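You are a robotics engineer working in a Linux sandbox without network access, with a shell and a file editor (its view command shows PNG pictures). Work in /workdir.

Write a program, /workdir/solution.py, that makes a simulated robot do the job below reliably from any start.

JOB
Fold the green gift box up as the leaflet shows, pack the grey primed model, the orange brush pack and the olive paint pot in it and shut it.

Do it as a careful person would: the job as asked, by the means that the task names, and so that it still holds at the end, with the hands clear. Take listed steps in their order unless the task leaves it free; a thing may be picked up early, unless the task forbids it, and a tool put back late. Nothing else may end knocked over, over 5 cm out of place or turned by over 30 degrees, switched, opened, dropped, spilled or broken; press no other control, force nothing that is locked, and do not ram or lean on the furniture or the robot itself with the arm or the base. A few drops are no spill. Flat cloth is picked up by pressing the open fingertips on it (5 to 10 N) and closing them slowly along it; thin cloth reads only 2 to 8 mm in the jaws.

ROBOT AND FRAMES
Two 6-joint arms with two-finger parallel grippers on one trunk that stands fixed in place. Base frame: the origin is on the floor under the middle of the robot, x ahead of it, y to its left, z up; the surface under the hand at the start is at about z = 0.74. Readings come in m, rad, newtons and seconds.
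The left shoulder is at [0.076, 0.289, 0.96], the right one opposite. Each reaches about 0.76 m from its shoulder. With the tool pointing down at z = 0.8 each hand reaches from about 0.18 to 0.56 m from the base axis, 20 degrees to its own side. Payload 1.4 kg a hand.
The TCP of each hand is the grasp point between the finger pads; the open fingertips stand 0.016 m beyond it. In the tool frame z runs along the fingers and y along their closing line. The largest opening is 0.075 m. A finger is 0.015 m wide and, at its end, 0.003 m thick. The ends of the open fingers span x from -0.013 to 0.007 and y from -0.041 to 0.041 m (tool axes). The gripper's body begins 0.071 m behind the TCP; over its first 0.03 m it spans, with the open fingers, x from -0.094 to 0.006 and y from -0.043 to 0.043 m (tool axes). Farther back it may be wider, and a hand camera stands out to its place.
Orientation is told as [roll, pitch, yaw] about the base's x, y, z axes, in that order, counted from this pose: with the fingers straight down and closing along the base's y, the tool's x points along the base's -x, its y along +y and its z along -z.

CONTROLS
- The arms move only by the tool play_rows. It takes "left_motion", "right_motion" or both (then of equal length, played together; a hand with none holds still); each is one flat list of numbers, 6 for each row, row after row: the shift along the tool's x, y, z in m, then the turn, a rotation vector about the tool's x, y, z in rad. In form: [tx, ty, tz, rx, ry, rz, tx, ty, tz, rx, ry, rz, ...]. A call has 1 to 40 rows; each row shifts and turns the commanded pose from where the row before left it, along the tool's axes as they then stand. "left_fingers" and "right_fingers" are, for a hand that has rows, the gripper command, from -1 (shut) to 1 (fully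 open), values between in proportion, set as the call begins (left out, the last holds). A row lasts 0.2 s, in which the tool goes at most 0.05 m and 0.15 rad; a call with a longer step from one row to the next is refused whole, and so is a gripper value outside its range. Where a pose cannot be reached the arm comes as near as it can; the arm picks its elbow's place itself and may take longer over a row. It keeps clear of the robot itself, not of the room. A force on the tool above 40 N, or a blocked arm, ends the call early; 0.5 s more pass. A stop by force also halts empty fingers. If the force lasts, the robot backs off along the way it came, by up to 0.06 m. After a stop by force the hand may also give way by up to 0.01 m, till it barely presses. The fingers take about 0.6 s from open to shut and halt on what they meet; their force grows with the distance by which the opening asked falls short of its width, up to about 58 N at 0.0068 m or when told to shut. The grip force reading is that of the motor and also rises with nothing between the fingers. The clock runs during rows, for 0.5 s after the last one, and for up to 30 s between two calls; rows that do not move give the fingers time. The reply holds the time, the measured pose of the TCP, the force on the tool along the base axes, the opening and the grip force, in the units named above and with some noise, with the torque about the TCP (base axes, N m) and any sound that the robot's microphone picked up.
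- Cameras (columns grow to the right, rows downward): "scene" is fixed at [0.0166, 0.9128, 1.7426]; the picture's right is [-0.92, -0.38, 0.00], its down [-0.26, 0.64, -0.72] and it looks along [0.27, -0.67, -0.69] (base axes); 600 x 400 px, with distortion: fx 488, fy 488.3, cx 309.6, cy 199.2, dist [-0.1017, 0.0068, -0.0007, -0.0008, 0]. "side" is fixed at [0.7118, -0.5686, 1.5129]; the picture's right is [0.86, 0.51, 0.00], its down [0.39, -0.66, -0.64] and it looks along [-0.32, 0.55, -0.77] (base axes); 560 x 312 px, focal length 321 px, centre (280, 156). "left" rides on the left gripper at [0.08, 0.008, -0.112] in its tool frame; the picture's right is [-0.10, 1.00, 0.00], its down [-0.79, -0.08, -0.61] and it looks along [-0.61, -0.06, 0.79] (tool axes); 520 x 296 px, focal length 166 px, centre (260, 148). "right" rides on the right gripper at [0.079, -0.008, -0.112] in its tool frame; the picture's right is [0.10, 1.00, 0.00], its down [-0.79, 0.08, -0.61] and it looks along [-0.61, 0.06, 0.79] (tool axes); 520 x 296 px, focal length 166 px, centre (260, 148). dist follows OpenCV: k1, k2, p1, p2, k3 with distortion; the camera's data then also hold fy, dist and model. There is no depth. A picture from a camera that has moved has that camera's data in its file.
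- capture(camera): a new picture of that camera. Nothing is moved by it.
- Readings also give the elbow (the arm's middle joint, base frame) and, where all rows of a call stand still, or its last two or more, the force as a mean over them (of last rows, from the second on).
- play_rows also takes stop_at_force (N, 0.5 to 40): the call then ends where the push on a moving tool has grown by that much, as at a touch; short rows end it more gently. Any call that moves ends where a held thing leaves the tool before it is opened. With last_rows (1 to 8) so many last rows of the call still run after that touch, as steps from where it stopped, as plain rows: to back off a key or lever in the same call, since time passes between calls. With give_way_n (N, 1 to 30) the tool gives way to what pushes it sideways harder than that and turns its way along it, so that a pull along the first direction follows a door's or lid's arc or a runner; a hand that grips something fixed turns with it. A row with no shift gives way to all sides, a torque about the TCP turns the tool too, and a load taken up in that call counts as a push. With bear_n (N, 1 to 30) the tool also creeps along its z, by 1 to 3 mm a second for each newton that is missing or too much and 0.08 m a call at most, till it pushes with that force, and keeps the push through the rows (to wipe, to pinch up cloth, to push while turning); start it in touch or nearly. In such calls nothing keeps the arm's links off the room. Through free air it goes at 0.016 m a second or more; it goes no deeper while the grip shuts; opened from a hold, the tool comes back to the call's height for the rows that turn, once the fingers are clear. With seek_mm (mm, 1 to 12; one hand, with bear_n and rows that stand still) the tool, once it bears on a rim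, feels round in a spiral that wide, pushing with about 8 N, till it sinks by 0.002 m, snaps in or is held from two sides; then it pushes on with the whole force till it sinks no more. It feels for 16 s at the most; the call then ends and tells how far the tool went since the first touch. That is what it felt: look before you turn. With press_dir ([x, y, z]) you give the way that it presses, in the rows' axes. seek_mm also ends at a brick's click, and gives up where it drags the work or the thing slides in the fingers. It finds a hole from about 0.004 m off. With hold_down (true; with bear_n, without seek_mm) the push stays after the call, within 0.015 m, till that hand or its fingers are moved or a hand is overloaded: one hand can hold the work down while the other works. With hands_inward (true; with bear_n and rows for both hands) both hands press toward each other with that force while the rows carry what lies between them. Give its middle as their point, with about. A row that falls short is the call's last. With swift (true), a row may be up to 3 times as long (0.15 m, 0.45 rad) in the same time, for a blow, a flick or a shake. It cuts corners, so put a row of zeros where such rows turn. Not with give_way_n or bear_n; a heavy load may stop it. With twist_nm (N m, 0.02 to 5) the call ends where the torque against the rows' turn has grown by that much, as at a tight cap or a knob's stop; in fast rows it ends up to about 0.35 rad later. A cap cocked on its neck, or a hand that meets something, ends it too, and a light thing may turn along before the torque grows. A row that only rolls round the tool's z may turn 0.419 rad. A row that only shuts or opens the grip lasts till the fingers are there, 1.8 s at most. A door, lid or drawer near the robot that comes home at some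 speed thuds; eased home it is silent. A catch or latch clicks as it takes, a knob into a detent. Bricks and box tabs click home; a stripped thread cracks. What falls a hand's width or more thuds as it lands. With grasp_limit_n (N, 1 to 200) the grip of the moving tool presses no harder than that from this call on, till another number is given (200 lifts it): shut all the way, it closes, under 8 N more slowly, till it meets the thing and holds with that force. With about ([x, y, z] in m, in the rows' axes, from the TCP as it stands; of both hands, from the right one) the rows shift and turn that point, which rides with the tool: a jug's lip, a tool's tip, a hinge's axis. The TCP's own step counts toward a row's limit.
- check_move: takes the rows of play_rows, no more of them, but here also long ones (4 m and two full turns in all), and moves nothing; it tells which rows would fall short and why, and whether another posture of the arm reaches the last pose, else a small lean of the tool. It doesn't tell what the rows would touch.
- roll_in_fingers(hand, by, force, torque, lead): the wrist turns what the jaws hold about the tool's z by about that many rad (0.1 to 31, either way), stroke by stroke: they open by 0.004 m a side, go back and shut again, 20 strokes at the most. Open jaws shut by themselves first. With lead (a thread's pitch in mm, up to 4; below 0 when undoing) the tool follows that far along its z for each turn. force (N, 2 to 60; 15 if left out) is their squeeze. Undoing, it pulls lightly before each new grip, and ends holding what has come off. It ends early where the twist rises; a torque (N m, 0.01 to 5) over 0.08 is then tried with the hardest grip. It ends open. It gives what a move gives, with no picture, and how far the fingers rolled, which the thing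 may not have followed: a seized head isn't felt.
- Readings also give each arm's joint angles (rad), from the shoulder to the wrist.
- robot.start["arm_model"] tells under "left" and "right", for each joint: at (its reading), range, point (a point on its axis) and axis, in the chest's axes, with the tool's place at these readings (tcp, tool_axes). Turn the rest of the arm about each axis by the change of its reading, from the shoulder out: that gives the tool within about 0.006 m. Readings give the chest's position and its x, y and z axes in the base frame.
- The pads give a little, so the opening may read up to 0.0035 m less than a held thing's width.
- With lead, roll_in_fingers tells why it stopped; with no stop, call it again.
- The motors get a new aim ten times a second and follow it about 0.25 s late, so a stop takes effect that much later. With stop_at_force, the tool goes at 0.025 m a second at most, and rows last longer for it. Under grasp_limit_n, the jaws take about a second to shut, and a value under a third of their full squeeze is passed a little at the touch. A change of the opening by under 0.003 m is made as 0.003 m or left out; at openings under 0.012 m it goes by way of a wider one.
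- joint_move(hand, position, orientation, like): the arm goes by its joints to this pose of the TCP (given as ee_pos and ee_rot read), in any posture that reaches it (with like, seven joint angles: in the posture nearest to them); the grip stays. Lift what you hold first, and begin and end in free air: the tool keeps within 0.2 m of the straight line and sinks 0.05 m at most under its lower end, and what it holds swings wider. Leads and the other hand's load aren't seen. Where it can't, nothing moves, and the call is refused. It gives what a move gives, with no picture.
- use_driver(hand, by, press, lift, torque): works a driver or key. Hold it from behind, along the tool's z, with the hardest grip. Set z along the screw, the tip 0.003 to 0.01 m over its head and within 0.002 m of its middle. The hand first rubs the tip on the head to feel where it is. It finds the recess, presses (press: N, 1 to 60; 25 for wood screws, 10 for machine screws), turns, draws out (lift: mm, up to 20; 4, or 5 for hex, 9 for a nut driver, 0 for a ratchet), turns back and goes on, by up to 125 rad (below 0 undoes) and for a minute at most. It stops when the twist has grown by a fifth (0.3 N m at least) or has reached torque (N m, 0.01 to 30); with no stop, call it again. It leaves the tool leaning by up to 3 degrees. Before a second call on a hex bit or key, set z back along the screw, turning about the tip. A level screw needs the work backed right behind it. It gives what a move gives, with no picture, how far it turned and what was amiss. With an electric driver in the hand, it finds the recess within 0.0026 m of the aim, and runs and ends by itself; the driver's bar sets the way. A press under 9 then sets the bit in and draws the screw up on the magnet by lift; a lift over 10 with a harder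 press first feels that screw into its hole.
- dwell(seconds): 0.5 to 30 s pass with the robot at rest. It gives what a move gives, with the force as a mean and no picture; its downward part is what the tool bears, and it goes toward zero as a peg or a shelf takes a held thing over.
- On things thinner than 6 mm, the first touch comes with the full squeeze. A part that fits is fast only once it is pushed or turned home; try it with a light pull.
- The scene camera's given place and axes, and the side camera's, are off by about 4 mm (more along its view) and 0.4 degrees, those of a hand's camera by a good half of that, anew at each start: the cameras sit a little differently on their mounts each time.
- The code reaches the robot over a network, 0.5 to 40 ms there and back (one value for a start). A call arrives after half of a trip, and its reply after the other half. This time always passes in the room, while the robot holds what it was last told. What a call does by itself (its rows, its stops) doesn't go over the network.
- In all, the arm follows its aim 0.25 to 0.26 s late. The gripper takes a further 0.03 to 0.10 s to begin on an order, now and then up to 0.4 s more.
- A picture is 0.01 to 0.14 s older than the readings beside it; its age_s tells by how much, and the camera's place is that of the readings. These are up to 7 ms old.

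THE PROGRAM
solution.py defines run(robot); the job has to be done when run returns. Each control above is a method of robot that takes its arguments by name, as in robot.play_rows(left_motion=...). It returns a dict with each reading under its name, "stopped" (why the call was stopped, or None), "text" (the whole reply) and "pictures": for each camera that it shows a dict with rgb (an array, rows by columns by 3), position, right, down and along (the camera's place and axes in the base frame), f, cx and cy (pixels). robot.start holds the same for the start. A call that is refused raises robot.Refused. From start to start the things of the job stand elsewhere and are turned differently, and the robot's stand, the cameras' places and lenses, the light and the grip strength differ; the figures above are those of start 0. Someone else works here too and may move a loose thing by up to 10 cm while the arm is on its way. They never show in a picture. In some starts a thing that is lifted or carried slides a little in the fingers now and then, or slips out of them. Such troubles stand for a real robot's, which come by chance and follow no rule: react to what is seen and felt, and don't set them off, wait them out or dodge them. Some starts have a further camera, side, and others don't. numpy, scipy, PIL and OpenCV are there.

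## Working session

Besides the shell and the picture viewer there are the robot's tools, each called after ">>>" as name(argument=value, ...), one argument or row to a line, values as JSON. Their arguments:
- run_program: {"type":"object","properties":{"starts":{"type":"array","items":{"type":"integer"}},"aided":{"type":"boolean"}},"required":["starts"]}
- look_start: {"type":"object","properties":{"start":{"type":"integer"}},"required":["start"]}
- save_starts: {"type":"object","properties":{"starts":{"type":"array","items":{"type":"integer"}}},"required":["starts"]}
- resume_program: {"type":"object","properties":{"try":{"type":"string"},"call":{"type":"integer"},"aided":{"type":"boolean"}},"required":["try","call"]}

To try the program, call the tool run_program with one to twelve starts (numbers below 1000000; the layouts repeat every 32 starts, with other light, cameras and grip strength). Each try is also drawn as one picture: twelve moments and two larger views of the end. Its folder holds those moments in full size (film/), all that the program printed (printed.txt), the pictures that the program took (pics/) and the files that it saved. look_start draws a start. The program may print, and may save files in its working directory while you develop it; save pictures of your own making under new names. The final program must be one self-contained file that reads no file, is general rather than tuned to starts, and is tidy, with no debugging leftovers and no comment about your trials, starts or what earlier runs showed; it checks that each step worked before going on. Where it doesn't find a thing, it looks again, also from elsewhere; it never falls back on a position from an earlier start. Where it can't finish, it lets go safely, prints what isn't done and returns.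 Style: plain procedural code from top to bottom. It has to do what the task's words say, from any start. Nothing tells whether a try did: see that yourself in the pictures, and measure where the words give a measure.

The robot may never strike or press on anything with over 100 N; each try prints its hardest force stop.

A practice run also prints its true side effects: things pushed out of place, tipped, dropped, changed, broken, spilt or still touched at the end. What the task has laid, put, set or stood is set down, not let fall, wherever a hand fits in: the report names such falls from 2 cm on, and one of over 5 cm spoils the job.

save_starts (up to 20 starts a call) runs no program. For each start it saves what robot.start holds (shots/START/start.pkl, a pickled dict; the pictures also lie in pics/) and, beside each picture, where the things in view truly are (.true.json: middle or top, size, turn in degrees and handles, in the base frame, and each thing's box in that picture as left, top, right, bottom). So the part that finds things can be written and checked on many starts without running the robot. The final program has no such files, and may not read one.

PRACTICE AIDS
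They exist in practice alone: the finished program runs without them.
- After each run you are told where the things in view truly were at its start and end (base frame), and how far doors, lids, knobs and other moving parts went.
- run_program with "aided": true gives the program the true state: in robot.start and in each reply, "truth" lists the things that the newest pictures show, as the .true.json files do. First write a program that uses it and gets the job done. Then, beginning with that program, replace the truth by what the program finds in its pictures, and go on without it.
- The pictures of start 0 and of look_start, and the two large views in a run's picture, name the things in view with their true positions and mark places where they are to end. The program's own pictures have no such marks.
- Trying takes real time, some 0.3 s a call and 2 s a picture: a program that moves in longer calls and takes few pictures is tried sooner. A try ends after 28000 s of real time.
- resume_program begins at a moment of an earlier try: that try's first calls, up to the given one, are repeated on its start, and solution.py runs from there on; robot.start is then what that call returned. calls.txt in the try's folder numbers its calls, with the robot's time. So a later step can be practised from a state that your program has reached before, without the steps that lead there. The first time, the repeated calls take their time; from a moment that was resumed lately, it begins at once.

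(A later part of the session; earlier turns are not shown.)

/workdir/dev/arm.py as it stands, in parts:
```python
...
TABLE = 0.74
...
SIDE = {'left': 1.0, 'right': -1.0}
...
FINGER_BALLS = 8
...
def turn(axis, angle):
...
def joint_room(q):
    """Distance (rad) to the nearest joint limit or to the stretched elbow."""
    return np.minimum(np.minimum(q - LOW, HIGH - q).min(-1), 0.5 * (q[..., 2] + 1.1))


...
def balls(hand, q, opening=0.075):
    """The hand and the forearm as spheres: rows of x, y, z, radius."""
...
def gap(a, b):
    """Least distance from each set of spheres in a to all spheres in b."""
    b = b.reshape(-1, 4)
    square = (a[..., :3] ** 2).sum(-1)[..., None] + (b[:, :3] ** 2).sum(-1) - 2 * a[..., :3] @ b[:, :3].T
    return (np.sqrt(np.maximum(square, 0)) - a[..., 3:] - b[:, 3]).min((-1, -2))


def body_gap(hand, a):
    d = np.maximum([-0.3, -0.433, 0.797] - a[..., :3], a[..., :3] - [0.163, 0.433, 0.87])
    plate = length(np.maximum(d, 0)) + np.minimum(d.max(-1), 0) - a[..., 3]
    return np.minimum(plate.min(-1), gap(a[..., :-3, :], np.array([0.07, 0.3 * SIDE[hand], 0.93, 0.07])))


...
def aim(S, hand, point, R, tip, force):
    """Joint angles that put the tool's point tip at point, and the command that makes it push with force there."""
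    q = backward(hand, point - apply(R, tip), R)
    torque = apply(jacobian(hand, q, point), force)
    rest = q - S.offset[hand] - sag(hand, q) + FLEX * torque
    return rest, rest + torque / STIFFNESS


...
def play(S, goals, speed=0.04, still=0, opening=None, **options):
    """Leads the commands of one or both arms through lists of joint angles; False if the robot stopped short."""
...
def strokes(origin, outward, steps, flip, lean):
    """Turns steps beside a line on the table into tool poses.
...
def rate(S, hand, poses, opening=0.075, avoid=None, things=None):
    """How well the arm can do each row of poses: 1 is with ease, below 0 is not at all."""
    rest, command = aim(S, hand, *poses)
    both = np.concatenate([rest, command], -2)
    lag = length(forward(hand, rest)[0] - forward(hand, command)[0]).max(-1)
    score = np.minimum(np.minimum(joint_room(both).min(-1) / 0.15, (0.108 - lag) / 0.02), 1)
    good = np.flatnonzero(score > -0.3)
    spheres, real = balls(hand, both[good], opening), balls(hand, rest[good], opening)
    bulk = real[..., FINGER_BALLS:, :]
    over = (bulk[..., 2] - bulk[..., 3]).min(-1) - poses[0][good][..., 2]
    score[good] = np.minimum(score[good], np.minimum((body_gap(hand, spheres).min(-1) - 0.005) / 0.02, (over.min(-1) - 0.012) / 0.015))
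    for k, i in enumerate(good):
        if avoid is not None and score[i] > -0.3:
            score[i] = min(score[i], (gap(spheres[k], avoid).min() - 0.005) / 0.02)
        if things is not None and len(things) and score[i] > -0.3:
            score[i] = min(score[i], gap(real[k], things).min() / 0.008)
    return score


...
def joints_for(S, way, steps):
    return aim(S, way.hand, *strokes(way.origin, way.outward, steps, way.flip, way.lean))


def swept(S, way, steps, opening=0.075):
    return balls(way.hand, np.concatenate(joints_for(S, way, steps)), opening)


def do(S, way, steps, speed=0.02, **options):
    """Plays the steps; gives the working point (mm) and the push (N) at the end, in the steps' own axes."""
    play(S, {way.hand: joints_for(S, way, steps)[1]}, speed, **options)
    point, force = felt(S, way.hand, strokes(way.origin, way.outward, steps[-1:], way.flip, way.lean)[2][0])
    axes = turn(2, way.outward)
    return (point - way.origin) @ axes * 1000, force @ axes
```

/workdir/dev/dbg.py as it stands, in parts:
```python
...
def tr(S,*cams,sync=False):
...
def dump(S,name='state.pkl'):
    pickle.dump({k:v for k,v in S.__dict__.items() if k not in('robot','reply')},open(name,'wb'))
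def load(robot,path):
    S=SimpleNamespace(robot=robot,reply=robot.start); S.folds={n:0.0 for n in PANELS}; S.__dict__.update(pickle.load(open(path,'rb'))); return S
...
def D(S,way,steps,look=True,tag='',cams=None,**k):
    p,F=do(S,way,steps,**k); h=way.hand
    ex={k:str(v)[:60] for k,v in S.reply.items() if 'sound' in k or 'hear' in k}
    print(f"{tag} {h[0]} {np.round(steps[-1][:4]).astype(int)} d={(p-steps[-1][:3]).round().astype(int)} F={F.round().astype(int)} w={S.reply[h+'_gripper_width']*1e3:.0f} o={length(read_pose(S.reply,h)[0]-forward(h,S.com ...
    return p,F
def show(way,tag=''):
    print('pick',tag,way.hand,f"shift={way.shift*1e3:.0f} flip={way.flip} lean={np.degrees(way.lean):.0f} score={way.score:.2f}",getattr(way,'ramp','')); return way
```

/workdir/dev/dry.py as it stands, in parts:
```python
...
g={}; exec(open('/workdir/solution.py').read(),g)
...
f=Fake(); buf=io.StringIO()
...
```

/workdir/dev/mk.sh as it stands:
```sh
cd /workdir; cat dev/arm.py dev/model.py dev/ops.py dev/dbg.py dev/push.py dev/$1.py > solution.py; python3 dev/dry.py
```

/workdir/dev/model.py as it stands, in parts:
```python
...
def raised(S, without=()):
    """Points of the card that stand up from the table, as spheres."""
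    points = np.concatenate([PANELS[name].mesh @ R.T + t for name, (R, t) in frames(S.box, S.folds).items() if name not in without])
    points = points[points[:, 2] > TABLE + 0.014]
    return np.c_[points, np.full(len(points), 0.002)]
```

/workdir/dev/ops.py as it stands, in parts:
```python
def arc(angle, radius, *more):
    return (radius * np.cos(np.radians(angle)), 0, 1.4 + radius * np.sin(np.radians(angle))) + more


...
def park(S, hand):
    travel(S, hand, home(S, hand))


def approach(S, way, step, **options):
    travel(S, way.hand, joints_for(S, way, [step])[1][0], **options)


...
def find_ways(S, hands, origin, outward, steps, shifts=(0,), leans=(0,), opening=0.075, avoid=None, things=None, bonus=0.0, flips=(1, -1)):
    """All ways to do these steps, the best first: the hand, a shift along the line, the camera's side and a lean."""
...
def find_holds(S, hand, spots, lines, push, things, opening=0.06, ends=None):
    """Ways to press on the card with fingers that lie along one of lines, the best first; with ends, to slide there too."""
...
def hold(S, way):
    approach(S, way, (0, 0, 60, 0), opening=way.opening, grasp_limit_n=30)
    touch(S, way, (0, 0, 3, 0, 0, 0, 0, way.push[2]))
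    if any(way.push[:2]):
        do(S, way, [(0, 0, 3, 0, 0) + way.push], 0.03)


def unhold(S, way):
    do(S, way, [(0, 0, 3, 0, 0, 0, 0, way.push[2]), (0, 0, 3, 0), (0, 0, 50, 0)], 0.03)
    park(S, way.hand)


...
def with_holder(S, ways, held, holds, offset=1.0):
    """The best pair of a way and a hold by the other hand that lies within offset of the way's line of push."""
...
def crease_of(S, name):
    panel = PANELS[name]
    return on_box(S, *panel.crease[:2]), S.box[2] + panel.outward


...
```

```bash
cd /workdir; cat dev/push.py dev/dbg.py dev/dry.py
```

```text
FINGER_FACES = np.array([(0, 0, 1, 16), (1, 0, 0.07, 7.1), (-1, 0, 1, 25), (0, 1, 0.36, 8.8), (0, -1, 0.36, 8.8), (0, 0, -1, 71)])
FINGER_FACES = FINGER_FACES / length(FINGER_FACES[:, :3])[:, None] * [1, 1, 1, 0.001]
TIP = np.array([-0.0015, 0, 0.016])


def fine_mesh(name, step=0.004):
    outline = PANELS[name].outline[:, :2]
    mesh = np.stack(grid(*[np.linspace(a, b, int((b - a) / step) + 2) for a, b in zip(outline.min(0), outline.max(0))]), 1)
    mesh = mesh[[cv2.pointPolygonTest(np.float32(outline * 1000), tuple(p * 1000), True) > -1 for p in mesh]]
    return np.c_[mesh, np.zeros(len(mesh))]


def finger_gap(points, tips, R):
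    """How far each point is outside each face of the shut fingers."""
    return (((points - tips[..., None, :]) @ R) + TIP) @ FINGER_FACES[:, :3].T - FINGER_FACES[:, 3]


def tool_turns(tilts=(18, 36)):
    leans = [np.eye(3)] + [turn(2, a) @ turn(1, -np.radians(t)) @ turn(2, -a) for t in tilts for a in np.arange(8) * np.pi / 4]
    return np.array([M @ turn(2, a) @ np.diag([-1.0, 1, -1]) for M in leans for a in np.arange(12) * np.pi / 6])


def push_ways(S, name, spot, stages, moment, tilts=(18, 36), hands=SIDE, rise=0.05, least=0.026):
    """Ways for the shut fingers to push a panel's outside through stages: each has fold angles, a stand-off and a share of the push."""
    R, mesh, panel = tool_turns(tilts), fine_mesh(name), PANELS[name]
    points, forces, room = [], [], np.ones(len(R))
    for folds, off, share in stages:
        placed = frames(S.box, {**S.folds, **folds})
        M, t = placed[name]
        normal, target = M[:, 2], M @ np.r_[spot, 0] + t
        near = mesh[length(mesh - np.r_[spot, 0]) < 0.05]
        outside = finger_gap(near @ M.T + t, target, R)
        rate_out = (normal @ R @ FINGER_FACES[:, :3].T)[:, None, :] + 1e-9
        leave, enter = np.where(rate_out > 0, -outside / rate_out, 1).min(-1), np.where(rate_out < 0, -outside / rate_out, -1).max(-1)
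        back = np.where(enter < leave, leave, -1)
        lever = (near[back.argmax(1)] - panel.crease) @ turn(2, panel.outward)[:, 0]
        points.append(target - (back.max(1) + CARD / 2 + off)[:, None] * normal)
        forces.append((share * moment / np.maximum(lever, 0.02))[:, None] * normal)
        others = np.concatenate([PANELS[n].mesh @ A.T + b for n, (A, b) in placed.items() if n != name])
        others = others[length(others - target) < 0.12]
        room = np.minimum(room, np.minimum((finger_gap(others, points[-1], R).max(-1).min(-1) - 0.003) / 0.006, (lever - least) / 0.01))
    lift = np.array([0, 0, rise])
    points = np.stack([points[0] + lift] + points + [points[-1] + lift], 1)
    forces = np.stack([0 * forces[0]] + forces + [0 * forces[0]], 1)
    keep = np.flatnonzero(room > 0)
    poses = points[keep], np.broadcast_to(R[keep, None], points[keep].shape + (3,)), np.broadcast_to(TIP, points[keep].shape), forces[keep]
    ways = []
    for hand in hands:
        score = np.minimum(rate(S, hand, poses, 0.0), room[keep])
        ways += [SimpleNamespace(hand=hand, poses=[a[k] for a in poses], opening=0.0, score=score[k], merit=score[k] - 0.4 * np.arccos(-R[keep[k], 2, 2]))
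                 for k in np.flatnonzero(score > -0.2)]
    return sorted(ways, key=lambda way: -way.merit)


def pair_up(S, ways, holds):
    best, top = None, -9.0
    for way in ways[:60]:
        near = [h for h in holds[OTHER[way.hand]] if way.merit + h.merit > top][:150]
        if near:
            spheres = balls(way.hand, np.concatenate(aim(S, way.hand, *way.poses)), way.opening)
            room = (gap(np.array([h.spheres for h in near]), spheres) - 0.012) / 0.02
            scores = np.minimum([h.score for h in near], room)
            total = way.merit + np.array([h.merit - h.score for h in near]) + scores + 2 * np.minimum(np.minimum(scores, way.score) - 0.4, 0)
            if total.max() > top:
                top, best = total.max(), (way, near[total.argmax()], min(way.score, scores[total.argmax()]))
    return best


def follow(S, way, part, speed=0.02, fix=0, **options):
    poses = [a[part] for a in way.poses]
    rest, command = aim(S, way.hand, *poses)
    play(S, {way.hand: command}, speed, **options)
    for _ in range(fix):
        play(S, {way.hand: [S.command[way.hand] + 0.7 * (rest[-1] - read_joints(S, way.hand))]}, speed)
    point, force = felt(S, way.hand, poses[2][-1])
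    return point - poses[0][-1], force


def F(S,way,part,cams=None,**k):
    d,f=follow(S,way,part,**k); A=turn(2,S.box[2]); h=way.hand
    ex={k:str(v)[:60] for k,v in S.reply.items() if 'sound' in k or 'hear' in k}
    print(f"{h[0]} {part.start}:{part.stop} d={(d@A*1e3).round().astype(int)} F={(f@A).round().astype(int)}".replace('  ',' ').replace('[ ','['),ex or '',tr(S,*(cams or ('side',h))))
def showp(S,way,tag=''):
    R=turn(2,-S.box[2])@way.poses[1][1]; print('pick',tag,way.hand,f'score={way.score:.2f} z={R[:,2].round(1)} x={R[:,0].round(1)}'); return way
def holds_on(S,spots,push,near,things=None):
    holds={h:find_holds(S,h,np.array([on_box(S,*p) for p in spots]),np.arange(4)*np.pi/4,np.array(push,float),raised(S) if things is None else things,0.0) for h in SIDE}
    for h in SIDE:
        for x in holds[h]: x.merit-=2*length(x.origin-near)
        holds[h].sort(key=lambda w:-w.merit)
    return holds
def truth(r):
    return {t['name'].replace('green gift box','').strip() or 'box':t for t in r.get('truth',[])}
SHORT={'left side':'LS','right side':'RS','left front ear':'LF','right front ear':'RF','left back ear':'LB','right back ear':'RB','front wall':'FW','wall top':'WT','inner wall':'IW','back wall':'BW','lid':'LID','left lid wing':'LW','right lid wing':'RW','lid flap':'FL'}
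def tr(S,*cams,sync=False):
    d={}
    for c in cams: d.update(truth(S.robot.capture(camera=c)))
    s=''; old=S.__dict__.setdefault('seen',{})
    for k,v in SHORT.items():
        if k in d: S.folds[k.replace('lid wing','wing').replace('lid flap','flap')]=d[k]['now']
        if k in d and abs(d[k]['now']-old.get(k,0))>1.5: s+=f" {v}={d[k]['now']:.0f}"; old[k]=d[k]['now']
    if 'box' in d:
        b=np.r_[d['box']['centre'][:2],np.radians(d['box']['yaw'])]+S.gauge; c=np.r_[(b-S.box)[:2]*1e3,np.degrees(b-S.box)[2],(d['box']['centre'][2]-0.7415)*1e3]
        if np.abs(c-getattr(S,'shown',0)).max()>2: s+=f" box={c.round().astype(int)}"; S.shown=c
        if sync: S.box=b; S.shown=0
    return s
def dump(S,name='state.pkl'):
    pickle.dump({k:v for k,v in S.__dict__.items() if k not in('robot','reply')},open(name,'wb'))
def load(robot,path):
    S=SimpleNamespace(robot=robot,reply=robot.start); S.folds={n:0.0 for n in PANELS}; S.__dict__.update(pickle.load(open(path,'rb'))); return S
def load_old(robot,path):
    B=pickle.load(open(path,'rb')); B0=pickle.load(open('/workdir/runs/005_start22/state.pkl','rb'))
    return SimpleNamespace(robot=robot,reply=robot.start,folds={n:0.0 for n in PANELS},offset=B['off'],mount=B['mount'],box=B['box'],command={h:backward(h,*B['cmd'][h]) for h in SIDE},gauge=B0['box']-[0.38,0.076,np.radians(2)])
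def D(S,way,steps,look=True,tag='',cams=None,**k):
    p,F=do(S,way,steps,**k); h=way.hand
    ex={k:str(v)[:60] for k,v in S.reply.items() if 'sound' in k or 'hear' in k}
    print(f"{tag} {h[0]} {np.round(steps[-1][:4]).astype(int)} d={(p-steps[-1][:3]).round().astype(int)} F={F.round().astype(int)} w={S.reply[h+'_gripper_width']*1e3:.0f} o={length(read_pose(S.reply,h)[0]-forward(h,S.command[h])[0])*1e3:.0f}".replace('  ',' ').replace('  ',' ').replace('[ ','['),ex or '',tr(S,*(cams or (h,))) if look else '')
    return p,F
def show(way,tag=''):
    print('pick',tag,way.hand,f"shift={way.shift*1e3:.0f} flip={way.flip} lean={np.degrees(way.lean):.0f} score={way.score:.2f}",getattr(way,'ramp','')); return way
import sys,pickle,os,io,contextlib
os.makedirs('/workdir/tmp/dry',exist_ok=True); os.chdir('/workdir/tmp/dry')
g={}; exec(open('/workdir/solution.py').read(),g)
class Fake:
    class Refused(Exception): pass
    def __init__(s): s.start=pickle.load(open('/workdir/shots/22/start.pkl','rb')); s.r=dict(s.start); s.r['truth']=[]; s.n=0
    def play_rows(s,**k):
        s.n+=1
        for h in ('left','right'):
            if h+'_fingers' in k: s.r[h+'_gripper_width']=max(0.003,(k[h+'_fingers']+1)*0.0375) if k.get('grasp_limit_n',99)>20 else 0.068
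        return dict(s.r)
    def capture(s,camera): return dict(s.r)
    def joint_move(s,**k): return dict(s.r)
    def dwell(s,**k): return dict(s.r)
f=Fake(); buf=io.StringIO()
try:
    with contextlib.redirect_stdout(buf): g['run'](f)
    print('dry ok',f.n,'calls'); print('\n'.join(l for l in buf.getvalue().split('\n') if 'GAP' in l or 'pick' in l))
except SystemExit: print('\n'.join(buf.getvalue().split('\n')[-2:]),'after',f.n,'calls')
```

```bash
cd /workdir; for f in e22 e23 e24 e25 e26; do echo "## $f"; cat dev/$f.py; done
```

```text
## e22
def polar(angle, radius, tilt, finger, push, lift, across=0.0):
    c, s = np.cos(np.radians(angle)), np.sin(np.radians(angle))
    return (radius * c - across * s, 0, 1.4 + radius * s + across * c, tilt, finger, -push * c - lift * s, 0, -push * s + lift * c)
def tipped(S, origin, outward, angles, without):
    pts=np.concatenate([PANELS[n].mesh @ R.T + t for n,(R,t) in frames(S.box,S.folds).items() if n not in without])[::2]
    A=turn(2,outward); out=np.concatenate([(pts-origin)@(A@turn(1,-np.radians(a))@A.T).T+origin for a in angles])
    out=out[out[:,2]>TABLE+0.014]
    return np.c_[out,np.full(len(out),0.004)]
def run(robot):
    S=load(robot,'/workdir/runs/050_start22/f.pkl')
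    o,u=crease_of(S,'left side'); u+=np.pi; A=turn(2,u); L=231; Q=7; P=1.4
    things=tipped(S,o,u,(20,40,58),[n for n in PANELS if n.startswith('left') and 'wing' not in n])
    st=[(L+12,0,40,-10,22),(L+12,0,0,-10,22,0,0,-3),(L,0,0,-10,22,-Q,0,-2)]+[polar(a,L,a/2-10,22,Q,P*min(1,a/12),-1.4) for a in (1,6,12,20,30,40,48,56)]
    ways=find_ways(S,SIDE,o,u,st,(-40,-20,0,20,40),range(-24,25,12),0.044)
    spots=np.array([o+A@[-0.013,y,0] for y in (-0.03,0,0.03)])
    holds={h:find_holds(S,h,spots,[u],A@[3.5,0,-17],things,0.0) for h in SIDE}
    w,H,sc=with_holder(S,ways,lambda way:way.steps[2:],holds,0.021); show(w); show(H); print('pick',sc)
    hold(S,H); approach(S,w,st[0],opening=0.044,grasp_limit_n=200); touch(S,w,st[1]); D(S,w,st[2:3],speed=0.012)
    for q in (st[3:5],st[5:7],st[7:9],st[9:]): D(S,w,q,speed=0.012,cams=('side',))
    D(S,w,st[-1:],still=8,cams=('side',))
    D(S,w,[polar(a,L,a/2-10,22,q,0.3,-1.4) for a,q in ((45,Q),(35,5),(26,4))],speed=0.015,cams=('side',))
    D(S,w,[polar(24,L+25,0,22,0,0)],cams=('side',)); dump(S,'g.pkl'); S.H=H; S.w=w; dump(S,'g.pkl')
## e23
def fold_on(S,w,rho,r,top=125):
    D(S,w,[arc(a,r,a-90,0,0,0,-3) for a in np.arange(90-rho,91,15)],speed=0.012)
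    D(S,w,[arc(a,r,a-90,0,0,0,-5) for a in (105,115,top)],still=10)
    do(S,w,[arc(a,r,a-90,0,0,0,-2) for a in (110,95,82,72)]); D(S,w,[arc(72,r,-18)],opening=0.04,still=2); D(S,w,[(25,0,80,-15)])
def run(robot):
    S=load(robot,'/workdir/runs/051_start22/g.pkl'); H=S.H; rho=35
    o,u=crease_of(S,'right side'); c,s=np.cos(np.radians(rho)),np.sin(np.radians(rho))
    x,z=-183+215*np.cos(0.2)-12*s,1.4+215*np.sin(0.2)-12*c
    st=[(x+35*s,0,z+35*c,-rho),(x,0,z,-rho),arc(55,20,-35,0,0,0,-3),arc(90,20,0),arc(125,20,35,0,0,0,-5)]
    w=show(find_ways(S,['left'],o,u,st,(-40,-20,0,20,40),range(-36,37,12),0.05)[0])
    do(S,w,st[:1],opening=0.055); D(S,w,st[1:2]); D(S,w,st[1:2],opening=0,still=3,cams=('left','side'))
    unhold(S,H); print(tr(S,'side'))
    fold_on(S,w,rho,20); park(S,'left'); print(tr(S,'side','left',sync=True)); dump(S,'f.pkl'); print('time',S.reply['time'])
    name='left side'; rho=40; o=36; h=48*np.sin(np.radians(S.folds[name]))
    st=[(62,0,40,-rho,o/2+3),(62,0,0,-rho,o/2+3,0,0,-3),(30,0,0,-rho,o/2+3,-4,0,-3),(28,0,0,-rho,5,-2,0,-3),arc(90-rho,34,-rho,0,0,0,-3),arc(90,34,0,0,0,0,-3),arc(125,34,35,0,0,0,-4)]
    w=show(find_ways(S,SIDE,*crease_of(S,name),st,(-50,-25,0,25,50),range(-24,25,12),0.036,None,raised(S,[name,'left front ear','left back ear']))[0])
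    approach(S,w,st[0],opening=o/1000); touch(S,w,st[1]); D(S,w,st[2:3],speed=0.008)
    D(S,w,st[3:4],opening=0,still=3)
    fold_on(S,w,rho,34); park(S,w.hand); print(tr(S,'side',sync=True)); dump(S,'g.pkl')
## e24
def run(robot):
    S=load(robot,'/workdir/runs/052_start22/g.pkl'); print(tr(S,'side',sync=True))
    spots=[(x,y) for x in (-0.04,0.0,0.04) for y in (-0.04,0.0,0.04,0.16)]
    for end,sy in (('front',-1),('back',1)):
        for side,sx in (('right',1),('left',-1)):
            name=f'{side} {end} ear'; sn=side+' side'; a=S.folds[sn]
            stages=[({name:t,sn:a+da},off,sh) for t,da,off,sh in ((0,0,0.012,0),(10,16,0,1),(45,20,0,1),(80,12,0,1),(105,2,0,1),(128,-4,0,1),(100,0,0,0.4),(70,0,0.008,0))]
            ways=push_ways(S,name,(0.121*sx,0.109*sy),stages,0.05)
            w,H,sc=pair_up(S,ways,holds_on(S,spots,(0,0,-14),on_box(S,0.09*sx,0.07*sy))); showp(S,w,name); show(H); print('pick',sc,spots[H.spot]); hand=w.hand
            hold(S,H); travel(S,hand,aim(S,hand,*w.poses)[1][0],opening=0)
            F(S,w,slice(1,5),speed=0.015); F(S,w,slice(5,7),speed=0.012,fix=1,still=5); F(S,w,slice(7,None),speed=0.03)
            park(S,hand); unhold(S,H); print(tr(S,'side',sync=True))
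    dump(S,'f.pkl')
## e25
def polar(angle, radius, tilt, finger, push, lift, across=0.0):
    c, s = np.cos(np.radians(angle)), np.sin(np.radians(angle))
    return (radius * c - across * s, 0, 1.4 + radius * s + across * c, tilt, finger, -push * c - lift * s, 0, -push * s + lift * c)
def run(robot):
    S=load(robot,'/workdir/runs/054_start22/f.pkl'); print(tr(S,'side',sync=True))
    goal=np.array([0.39,0.06,np.radians(8)])
    slide(S,goal+(goal-S.box)*0.25,[(x,y) for x in (-0.03,0.0,0.03) for y in (-0.15,-0.04,0.04,0.17)]); S.box=goal; tr(S,'side',sync=True); print('box',S.box[:2],np.degrees(S.box[2]))
    for h in SIDE: park(S,h)
    tr(S,'side',sync=True)
    spots=[(x,y) for x in (-0.04,0.0,0.04) for y in (-0.04,0.0,0.04,0.16)]
    for end,sy in (('front',-1),):
        for side,sx in (('right',1),):
            name=f'{side} {end} ear'; sn=side+' side'; a=S.folds[sn]
            stages=[({name:t,sn:a+da},off,sh) for t,da,off,sh in ((0,0,0.012,0),(10,16,0,1),(45,20,0,1),(80,12,0,1),(105,2,0,1),(128,-4,0,1),(100,0,0,0.4),(70,0,0.008,0))]
            ways=push_ways(S,name,(0.112*sx,0.117*sy),stages,0.05)
            w,H,sc=pair_up(S,ways,holds_on(S,spots,(0,0,-14),on_box(S,0.09*sx,0.07*sy))); showp(S,w,name); show(H); print('pick',sc,spots[H.spot]); hand=w.hand
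            hold(S,H); travel(S,hand,aim(S,hand,*w.poses)[1][0],opening=0)
            F(S,w,slice(1,5),speed=0.015); F(S,w,slice(5,7),speed=0.012,fix=1,still=5); F(S,w,slice(7,None),speed=0.03)
            park(S,hand); unhold(S,H); print(tr(S,'side',sync=True))
    dump(S,'f.pkl'); print('time',S.reply['time'])
    o,u=crease_of(S,'front wall'); A=turn(2,u); L=101.4; Q=9; P=3
    st=[(L+14,0,40,-12,20),(L+14,0,0,-12,20,0,0,-3),(L,0,0,-12,20,-Q,0,-2)]+[polar(a,L,a/4-12,20,Q,P*min(1,a/15),-1.4) for a in (2,8,15,25,35,45,55)]
    ways=find_ways(S,SIDE,o,u,st,(-15,0,15),range(-24,25,12),0.04)
    spots=np.array([o+A@[-d,y,0] for d in (0.06,0.08,0.1) for y in (-0.02,0,0.02)])
    holds={h:find_holds(S,h,spots,u+np.radians([0,45,90,135]),A@[4,0,-18],raised(S),0.0) for h in SIDE}
    w,H,sc=with_holder(S,ways,lambda way:way.steps[2:],holds,0.021); show(w); show(H); print('pick',sc,(H.origin-o)@A)
    hold(S,H); approach(S,w,st[0],opening=0.04,grasp_limit_n=200); touch(S,w,st[1]); D(S,w,st[2:3],speed=0.012)
    for q in (st[3:6],st[6:8],st[8:]): D(S,w,q,speed=0.012,cams=('side',w.hand))
    D(S,w,st[-1:],still=5,look=False)
    D(S,w,[polar(a,L,-5,20,q,0.3,-1.4) for a,q in ((40,7),(25,4))],speed=0.015,cams=('side',w.hand))
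    D(S,w,[polar(24,L+25,-5,20,0,0)],cams=('side',w.hand)); S.H=H; S.w=w; dump(S,'g.pkl')
## e26
def run(robot):
    S=load(robot,'/workdir/runs/055_start22/g.pkl'); print(tr(S,'side',sync=True))
    name='right front ear'; sn='right side'; a=S.folds[sn]; H=S.H
    for top,wait in ((128,25),(128,25),(150,2),(150,25),(170,3)):
        stages=[({name:t,sn:a+da},off,sh) for t,da,off,sh in ((60,0,0.012,0),(80,0,0,1),(105,0,0,1),(125,0,0,1),(top,0,0,1),(125,0,0,0.4),(100,0,0,0.4),(70,0,0.008,0))]
        ways=[w for w in push_ways(S,name,(0.112,-0.117),stages,0.05,hands=['right'],least=0.02)]
        ways=[w for w in ways if gap(H.spheres,balls('right',np.concatenate(aim(S,'right',*w.poses)),0))>0.01]
        if not ways: print('pick none',top); continue
        w=showp(S,ways[0]); travel(S,'right',aim(S,'right',*w.poses)[1][0],opening=0)
        follow(S,w,slice(1,6),speed=0.012,fix=1); robot.dwell(seconds=wait); print(top,wait,tr(S,'side','right'),S.folds[name],end=' -> ')
        follow(S,w,slice(6,None),speed=0.03); tr(S,'side','right'); print(S.folds[name],S.folds[sn])
    robot.dwell(seconds=30); tr(S,'side','right'); print(S.folds[name])
```

```bash
cd /workdir; ls runs | tail -8; ls runs/055_start22; cat runs/055_start22/printed.txt | tail -30; tail -3 runs/055_start22/calls.txt | cut -c1-200; grep -n "309.6" runs/055_start22/calls.txt | cut -c1-100; ls start0/pics pics | head -30
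```

```text
049_start22
050_start22
051_start22
052_start22
053_start22
054_start22
055_start22
056_start22
calls.txt
f.pkl
film
film.png
g.pkl
pics
printed.txt
solution.py

pick  left shift=0 flip=1 lean=0 score=1.00 
pick  right shift=0 flip=1 lean=0 score=1.00 
box [0.397 0.055] 8.199494033597123
pick right front ear right score=1.00 z=[ 0.2  0.2 -1. ] x=[-0.4  0.9  0.1]
pick  left shift=0 flip=-1 lean=0 score=1.00 
pick 1.0 (0.04, 0.16)
r 1:5 d=[1 2 1] F=[-1 0 0]   RS=75 RF=79
r 5:7 d=[2 0 2] F=[0 1 -1]   RS=61 RF=127
r 7:None d=[-1 -2 -6] F=[-1 -1 2]   RF=68

time 309.6
pick  right shift=-15 flip=-1 lean=12 score=1.00 
pick  left shift=0 flip=1 lean=-36 score=1.00 
pick 0.9309383797537701 [-0.1  -0.02  0.  ]
 r [101 0 0 -12] d=[-1 -5 0] F=[-8 0 -2] w=41 o=46  
 r [98 0 26 -8] d=[-2 -6 2] F=[-8 0 0] w=41 o=53   FW=8 WT=10 IW=9
 r [84 0 58 -3] d=[-51 1 0] F=[0 -1 1] w=40 o=6   FW=1 WT=-0 IW=-0
 r [59 0 84 2] d=[-48 -1 -9] F=[0 0 0] w=40 o=2  
 r [59 0 84 2] d=[-48 -1 -9] F=[0 0 0] w=40 o=2  
 r [92 0 43 -5] d=[-24 0 2] F=[0 0 -1] w=40 o=3  
 r [115 0 53 -5] d=[0 0 -1] F=[0 0 1] w=40 o=1  
213 333.3 s play_rows
214 333.3 s capture
215 333.3 s capture
191:191 309.6 s play_rows
192:192 309.6 s capture
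pics:

start0/pics:
000_left.json
000_left.png
000_right.json
000_right.png
000_scene.json
000_scene.png
000_side.json
000_side.png
```

View /workdir/runs/055_start22/film.png

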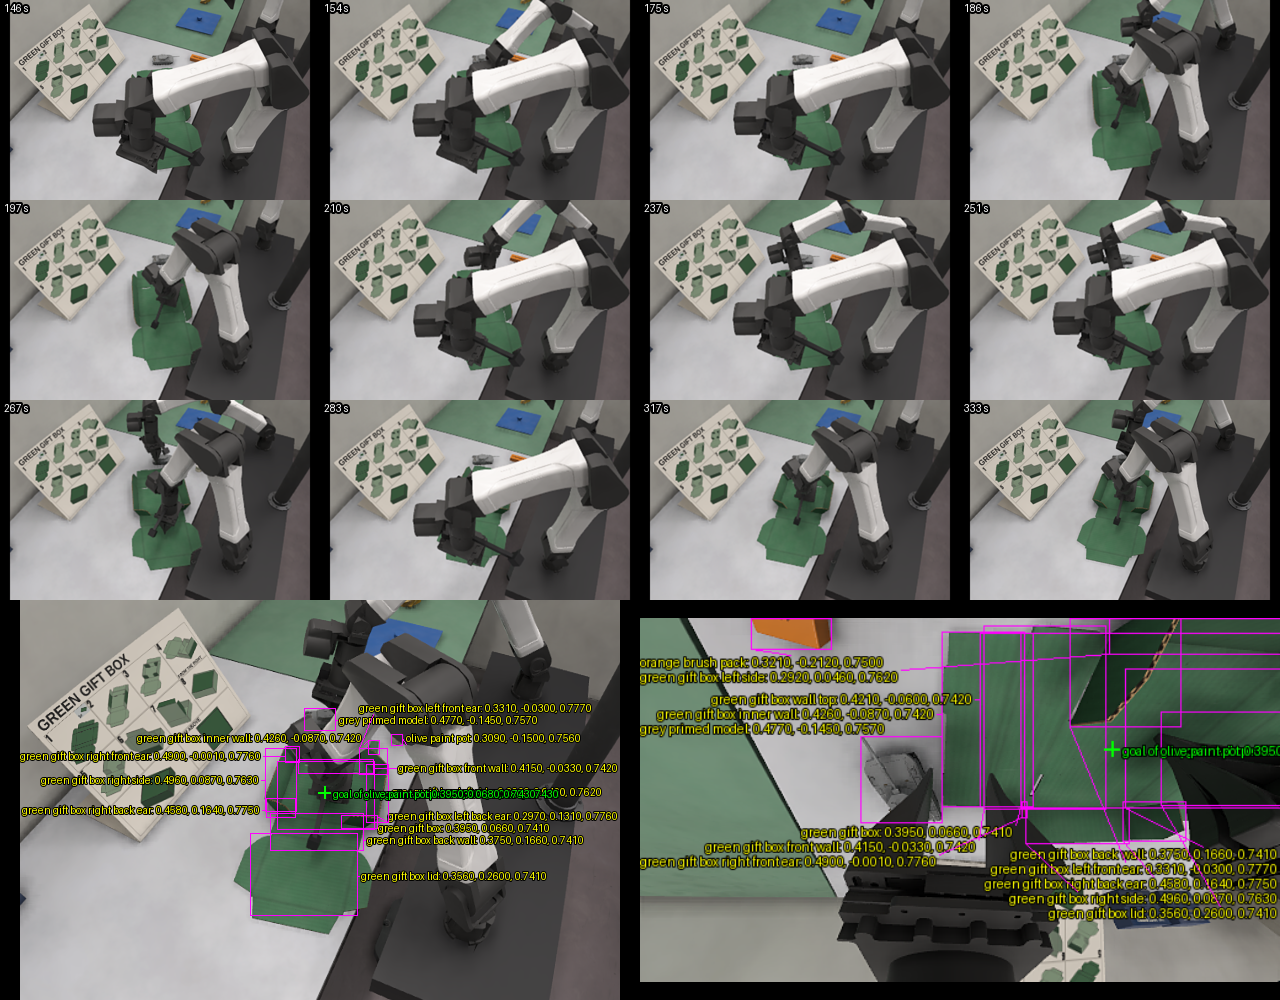

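View /workdir/start0/pics/000_side.png

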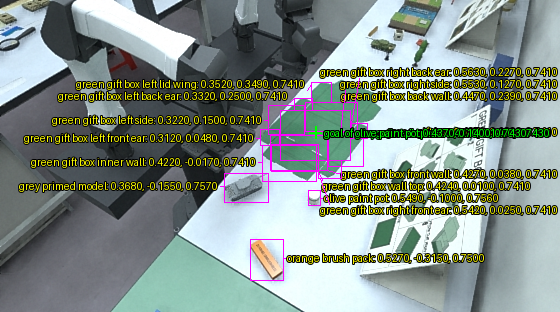

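```bash
cd /workdir; cat > dev/e27.py <<'EOF'
def link(a, b, r, *more):
    a, b = np.radians([a, b])
    return (49 * np.cos(a) + r * np.cos(b), 0, 1.4 + 49 * np.sin(a) + r * np.sin(b), np.degrees(b) - 90, 0) + more
def run(robot):
    S=load(robot,'/workdir/runs/055_start22/f.pkl'); print(tr(S,'side',sync=True))
    name='left side'; a=S.folds[name]
    sl=[(45,0,80,-15),arc(a+5,26,-15),(5,0,26+45,-10),(3,0,27,-8,0,0,0,-8)]
    L=find_ways(S,['left'],*crease_of(S,name),sl,(-15,-30),range(-36,37,12),0.045,None,raised(S,[name]))
    h=32; x0=-50
    sr=[(125,0,70,-50,28),(115,0,h-18,-50,28),(80,0,h-18,-50,28),(78,0,h-18,-50,0),link(25,55,25,0,0,3),link(50,70,25,-4,0,3),link(75,90,25,-5,0,1),link(95,108,25,-5,0,0)]
    Rr=find_ways(S,['right'],*crease_of(S,'front wall'),sr,(x0,),range(-36,37,12),0.05)
    best=max(((min(l.merit,r.merit,(gap(swept(S,l,sl[2:],0).reshape(1,-1,4),swept(S,r,sr[3:],0))[0]-0.01)/0.02),i,j) for i,l in enumerate(L[:20]) for j,r in enumerate(Rr[:8])))
    l,r=show(L[best[1]]),show(Rr[best[2]]); print('pick',best)
    approach(S,l,sl[0],opening=0.045,grasp_limit_n=200); D(S,l,sl[1:2]); D(S,l,sl[1:2],opening=0,still=3); D(S,l,sl[2:3],cams=('side','left'))
    approach(S,r,sr[0],opening=0.05,grasp_limit_n=200); D(S,r,sr[1:2],look=False); D(S,r,sr[2:3],speed=0.01,cams=('side','right')); D(S,r,sr[3:4],opening=0,still=3,cams=('side','right'))
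    ll=[(4,0,26+15,-8,0,0,0,-5),(3,0,27,-8,0,0,4,-8),(3,0,27,-8,0,0,5,-8),(3,0,27,-8,0,0,5,-8)]
    for k in range(4):
        play(S,{'left':joints_for(S,l,ll[k:k+1])[1],'right':joints_for(S,r,sr[4+k:5+k])[1]},0.015)
        D(S,r,sr[4+k:5+k],still=1,cams=('side','right'))
    D(S,r,[link(80,95,25),link(55,80,25)],look=False); D(S,r,[link(55,80,25)],opening=0.04,still=2); D(S,r,[link(55,80,90)],cams=('side','right'))
    D(S,l,[arc(75,26,-12)],opening=0.04,still=2,look=False); D(S,l,sl[:1],look=False); park(S,'left'); print(tr(S,'side','right',sync=True)); dump(S,'g.pkl')
EOF
sh dev/mk.sh e27
```

```text
dry ok 22 calls
pick  left shift=-30 flip=-1 lean=36 score=0.65 
pick  right shift=-50 flip=-1 lean=0 score=-0.48 
pick (np.float64(-0.7208727432644428), 9, 3)
```

```bash
cd /workdir; cat > tmp/why.py <<'EOF'
def why(S,way,steps,opening):
    poses=strokes(way.origin,way.outward,steps,way.flip,way.lean); rest,cmd=aim(S,way.hand,*poses)
    b=balls(way.hand,rest,opening); bulk=b[:,FINGER_BALLS:]
    print('pick room',np.minimum(joint_room(rest),joint_room(cmd)).round(2),'body',(body_gap(way.hand,b)*1e3).round(),'over table',(((bulk[...,2]-bulk[...,3]).min(-1)-TABLE)*1e3).round(), 'z',((poses[0][:,2]-TABLE)*1e3).round())
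EOF
cat tmp/why.py >> dev/dbg.py
sed -i "s/; print('pick',best)/; print('pick',best); why(S,r,sr,0.05); why(S,l,sl,0.045); print('pick',[(round(gap(swept(S,l,sl[2:],0).reshape(1,-1,4),swept(S,r,[s],0))[0]*1e3)) for s in sr])/" dev/e27.py; sh dev/mk.sh e27
```

```text
dry ok 22 calls
pick  left shift=-30 flip=-1 lean=36 score=0.65 
pick  right shift=-50 flip=-1 lean=0 score=-0.48 
pick (np.float64(-0.7208727432644428), 9, 3)
pick room [0.66 0.66 0.66 0.66 0.68 0.62 0.47 0.2 ] body [132. 123. 117. 120. 114. 117. 116. 102.] over table [ 96.  40.  41.  19.  70. 110. 140. 124.] z [70. 14. 14. 14. 43. 62. 74. 74.]
pick room [0.41 0.41 0.55 0.49] body [26. 51. 68. 68.] over table [126.  69. 118.  73.] z [80. 24. 71. 27.]
pick [177, 185, 152, 173, 135, 86, 34, -4]
```

```bash
cd /workdir; sed -i 's/over = (bulk\[..., 2\] - bulk\[..., 3\]).min(-1) - poses\[0\]\[good\]\[..., 2\]/over = (bulk[..., 2] - bulk[..., 3]).min(-1) - TABLE/' dev/arm.py
sed -i 's/-50,28/-46,28/g; s/-50,0),link/-46,0),link/; s/link(75,90,25,-5,0,1),link(95,108,25,-5,0,0)/link(75,80,25,-5,0,1),link(92,88,25,-5,0,0)/; s/link(80,95,25),link(55,80,25)/link(80,85,25),link(55,80,25)/' dev/e27.py; sh dev/mk.sh e27
```

```text
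dry ok 22 calls
pick  left shift=-30 flip=-1 lean=36 score=0.65 
pick  right shift=-50 flip=-1 lean=0 score=0.86 
pick (np.float64(0.3406741249164776), 11, 1)
pick room [0.66 0.69 0.7  0.7  0.68 0.62 0.54 0.46] body [133. 122. 116. 119. 114. 117. 119. 116.] over table [101.  45.  45.  25.  70. 110. 131. 140.] z [70. 14. 14. 14. 43. 62. 73. 75.]
pick room [0.41 0.41 0.55 0.49] body [26. 51. 68. 68.] over table [126.  69. 118.  73.] z [80. 24. 71. 27.]
pick [176, 183, 150, 172, 135, 86, 51, 25]
```

>>> resume_program(
  try="055_start22",
  call=192,
  aided=true,
)

```text
start 22: the program ran to its end; ended at 344 s after 44 calls; force stops 0; side effects: none; picture: runs/057_start22/film.png
truly, at the start (base frame, m): green gift box middle [0.38, 0.076, 0.741], turned 2.0 degrees; grey primed model middle [0.477, -0.145, 0.757], turned -62.0 degrees; green gift box inside top [0.38, 0.078, 0.743], turned 2.0 degrees; orange brush pack middle [0.321, -0.212, 0.75], turned 0.0 degrees; olive paint pot middle [0.309, -0.15, 0.756], turned -64.0 degrees; green gift box left side middle [0.264, 0.073, 0.741], turned to 0.0 degrees (shut 90.0, open 0.0); green gift box left back ear middle [0.261, 0.173, 0.741], turned to 0.0 degrees (shut 90.0, open 0.0); green gift box back wall middle [0.377, 0.177, 0.741], turned to -0.0 degrees (shut 90.0, open 0.0); green gift box inner wall middle [0.384, -0.081, 0.741], turned to -0.0 degrees (shut 90.0, open 0.0); green gift box wall top middle [0.383, -0.053, 0.741], turned to -0.0 degrees (shut 90.0, open 0.0); green gift box left front ear middle [0.267, -0.03, 0.741], turned to -0.0 degrees (shut 90.0, open 0.0); green gift box front wall middle [0.383, -0.025, 0.741], turned to -0.0 degrees (shut 90.0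, open 0.0); green gift box left lid wing middle [0.268, 0.273, 0.741], turned to 0.0 degrees (shut 90.0, open 0.0); green gift box lid middle [0.374, 0.273, 0.741], turned to 0.0 degrees (shut 90.0, open 0.0); green gift box right side middle [0.496, 0.079, 0.741], turned to 0.0 degrees (shut 90.0, open 0.0); green gift box right back ear middle [0.493, 0.18, 0.741], turned to 0.0 degrees (shut 90.0, open 0.0)
truly, at the end (base frame, m): green gift box middle [0.394, 0.069, 0.742], turned 11.0 degrees; grey primed model middle [0.478, -0.145, 0.757], turned -63.0 degrees; green gift box inside top [0.394, 0.07, 0.743], turned 11.0 degrees; orange brush pack middle [0.321, -0.212, 0.75], turned 0.0 degrees; olive paint pot middle [0.309, -0.15, 0.756], turned -64.0 degrees; green gift box inner wall middle [0.42, -0.057, 0.802], turned to 8.9 degrees (shut 90.0, open 0.0); green gift box left front ear middle [0.336, -0.027, 0.775], turned to 72.4 degrees (shut 90.0, open 0.0); green gift box wall top middle [0.417, -0.043, 0.779], turned to 4.6 degrees (shut 90.0, open 0.0); green gift box front wall middle [0.413, -0.023, 0.759], turned to 44.7 degrees (shut 90.0, open 0.0); green gift box left side middle [0.295, 0.049, 0.764], turned to 66.8 degrees (shut 90.0, open 0.0); green gift box right front ear middle [0.489, 0.002, 0.776], turned to 67.6 degrees (shut 90.0, open 0.0); green gift box left back ear middle [0.302, 0.135, 0.774], turned to 69.1 degrees (shut 90.0, open 0.0); green gift box right side middle [0.495, 0.089, 0.763], turned to 61.3 degrees (shut 90.0, open 0.0); green gift box lid flap middle [0.337, 0.352, 0.742], turned to 0.0 degrees (shut 90.0, open 0.0); green gift box right back ear middle [0.457, 0.167, 0.775], turned to 67.4 degrees (shut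 90.0, open 0.0); green gift box left lid wing middle [0.251, 0.244, 0.742], turned to 1.3 degrees (shut 90.0, open 0.0)
truly, parts that move: green gift box left side turns from 90 (shut) to 0 (open) degrees: 0 at the start, 0 to 83.7 on the way, 66.8 at the end; green gift box left back ear turns from 90 (shut) to 0 (open) degrees: 0 at the start, 0 to 69.3 on the way, 69.1 at the end; green gift box back wall turns from 90 (shut) to 0 (open) degrees: -0 at the start, -1.8 to -0 on the way, -0 at the end; green gift box inner wall turns from 90 (shut) to 0 (open) degrees: -0 at the start, -2.6 to 32.7 on the way, 8.9 at the end; green gift box wall top turns from 90 (shut) to 0 (open) degrees: -0 at the start, -0.7 to 14.7 on the way, 4.6 at the end; green gift box left front ear turns from 90 (shut) to 0 (open) degrees: -0 at the start, -0 to 90.1 on the way, 72.4 at the end; green gift box front wall turns from 90 (shut) to 0 (open) degrees: -0 at the start, -5 to 90.5 on the way, 44.7 at the end; green gift box left lid wing turns from 90 (shut) to 0 (open) degrees: 0 at the start, 0 to 1.4 on the way, 1.3 at the end

pick  left shift=-30 flip=-1 lean=36 score=0.65 
pick  right shift=-50 flip=-1 lean=0 score=0.86 
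pick (np.float64(0.3406741249164776), 11, 1)
pick room [0.66 0.69 0.7  0.7  0.68 0.62 0.54 0.46] body [133. 122. 116. 119. 114. 117. 119. 116.] over table [101.  45.  45.  25.  70. 110. 131. 140.] z [70. 14. 14. 14. 43. 62. 73. 75.]
pick room [0.41 0.41 0.55 0.49] body [26. 51. 68. 68.] over table [126.  69. 118.  73.] z [80. 24. 71. 27.]
pick [176, 183, 150, 172, 135, 86, 51, 25]
 l [12 0 24 -15] d=[0 1 -2] F=[2 -2 5] w=45 o=2  
 l [12 0 24 -15] d=[-6 6 4] F=[2 -2 3] w=2 o=8   LS=72 box=[ 1 -5  0  0]
 l [5 0 71 -10] d=[0 0 -3] F=[1 -1 4] w=2 o=3   LS=68 box=[-4  0  0 22]
 r [115 0 14 -46] d=[3 -1 1] F=[-1 0 -1] w=50 o=3  
 r [80 0 14 -46] d=[9 -3 -3] F=[-2 0 -1] w=50 o=9   FW=2 BW=-1 box=[-6  5  0 21]
 r [78 0 14 -46] d=[-11 0 23] F=[0 0 -6] w=2 o=23   LS=75 FW=-5 WT=15 IW=33 box=[-10  12   1  24]
 r [59 0 43 -35] d=[2 7 4] F=[-1 -1 1] w=2 o=10   LS=82 FW=18 WT=13 IW=25 box=[-5 11  2  5]
 r [40 0 62 -20] d=[1 8 7] F=[-5 -1 1] w=2 o=25   LS=84 LF=81 FW=46 WT=8 IW=16 box=[-3  9  2 -1]
 r [17 0 73 -10] d=[-3 6 11] F=[-5 -1 -2] w=2 o=25   LF=87 RF=81 FW=74 WT=1 IW=4
 r [-1 0 75 -2] d=[-5 5 11] F=[-5 -1 -3] w=2 o=25   LF=90 RF=90 FW=90 WT=-1 IW=-3
 r [32 0 66 -10] d=[1 7 9] F=[-2 -1 -3] w=2 o=11  
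 r [32 0 66 -10] d=[2 7 10] F=[-2 -1 -3] w=40 o=11   LF=81 RF=68 FW=49 WT=5 IW=9 box=[-1  4  1 -1]
 r [44 0 130 -10] d=[1 -2 -1] F=[0 0 1] w=40 o=2   FW=45
 l [7 0 27 -12] d=[2 -1 -5] F=[1 -3 5] w=40 o=5  
 l [45 0 80 -15] d=[3 -1 -3] F=[1 -2 3] w=40 o=4  
 LS=67 LF=72
```

```bash
cd /workdir; cat > dev/e28.py <<'EOF'
def over(angle, r, push, finger=-29):
    c, s = np.cos(np.radians(angle)), np.sin(np.radians(angle))
    return (-4 - r * s + 1.4 * c, 0, 50 + r * c + 1.4 * s, 0, finger, -push * c, 0, -push * s)
def run(robot):
    S=load(robot,'/workdir/runs/057_start22/g.pkl'); print(tr(S,'side',sync=True))
    o,u=crease_of(S,'front wall'); A=turn(2,u)
    st=[(85,0,120,0,-29),(85,0,65,0,-29),(40,0,72,0,-29,-2,0,0),over(0,33,4),over(30,33,5),over(60,33,5),over(90,33,5),over(115,33,5),over(135,33,5),(-3,0,18,0,0,0,0,-2)]
    ways=find_ways(S,SIDE,o,u,st,(-12,0,12),range(-24,25,12),0.055)
    spots=np.array([o+A@[-d,y,0] for d in (0.09,0.105,0.12) for y in (-0.02,0,0.02)])
    holds={h:find_holds(S,h,spots,u+np.radians([0,45,90,135]),A@[3,0,-18],raised(S),0.0) for h in SIDE}
    w,H,sc=with_holder(S,ways,lambda way:way.steps[2:],holds,0.021); show(w); show(H); print('pick',sc,(H.origin-o)@A)
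    hold(S,H); approach(S,w,st[0],opening=0.055,grasp_limit_n=200); do(S,w,st[1:2])
    for k in range(2,9): D(S,w,st[k:k+1],speed=0.012,still=1,cams=('side',w.hand))
    D(S,w,st[9:],speed=0.006,opening=0,grasp_limit_n=25,still=5,cams=('side',w.hand)); print(S.reply['text'][:600])
    D(S,w,st[9:],opening=0.04,still=3,cams=('side',w.hand)); D(S,w,[(-3,0,90,0)],cams=('side',w.hand))
    unhold(S,H); print(tr(S,'side','right',sync=True)); dump(S,'g.pkl')
EOF
sh dev/mk.sh e28; tail -1 runs/057_start22/calls.txt
```

```text
dry ok 17 calls
pick  right shift=0 flip=-1 lean=24 score=1.00 
pick  left shift=0 flip=1 lean=-36 score=1.00 
pick 0.7552387642932124 [-0.12  0.    0.  ]
236 343.7 s capture
```

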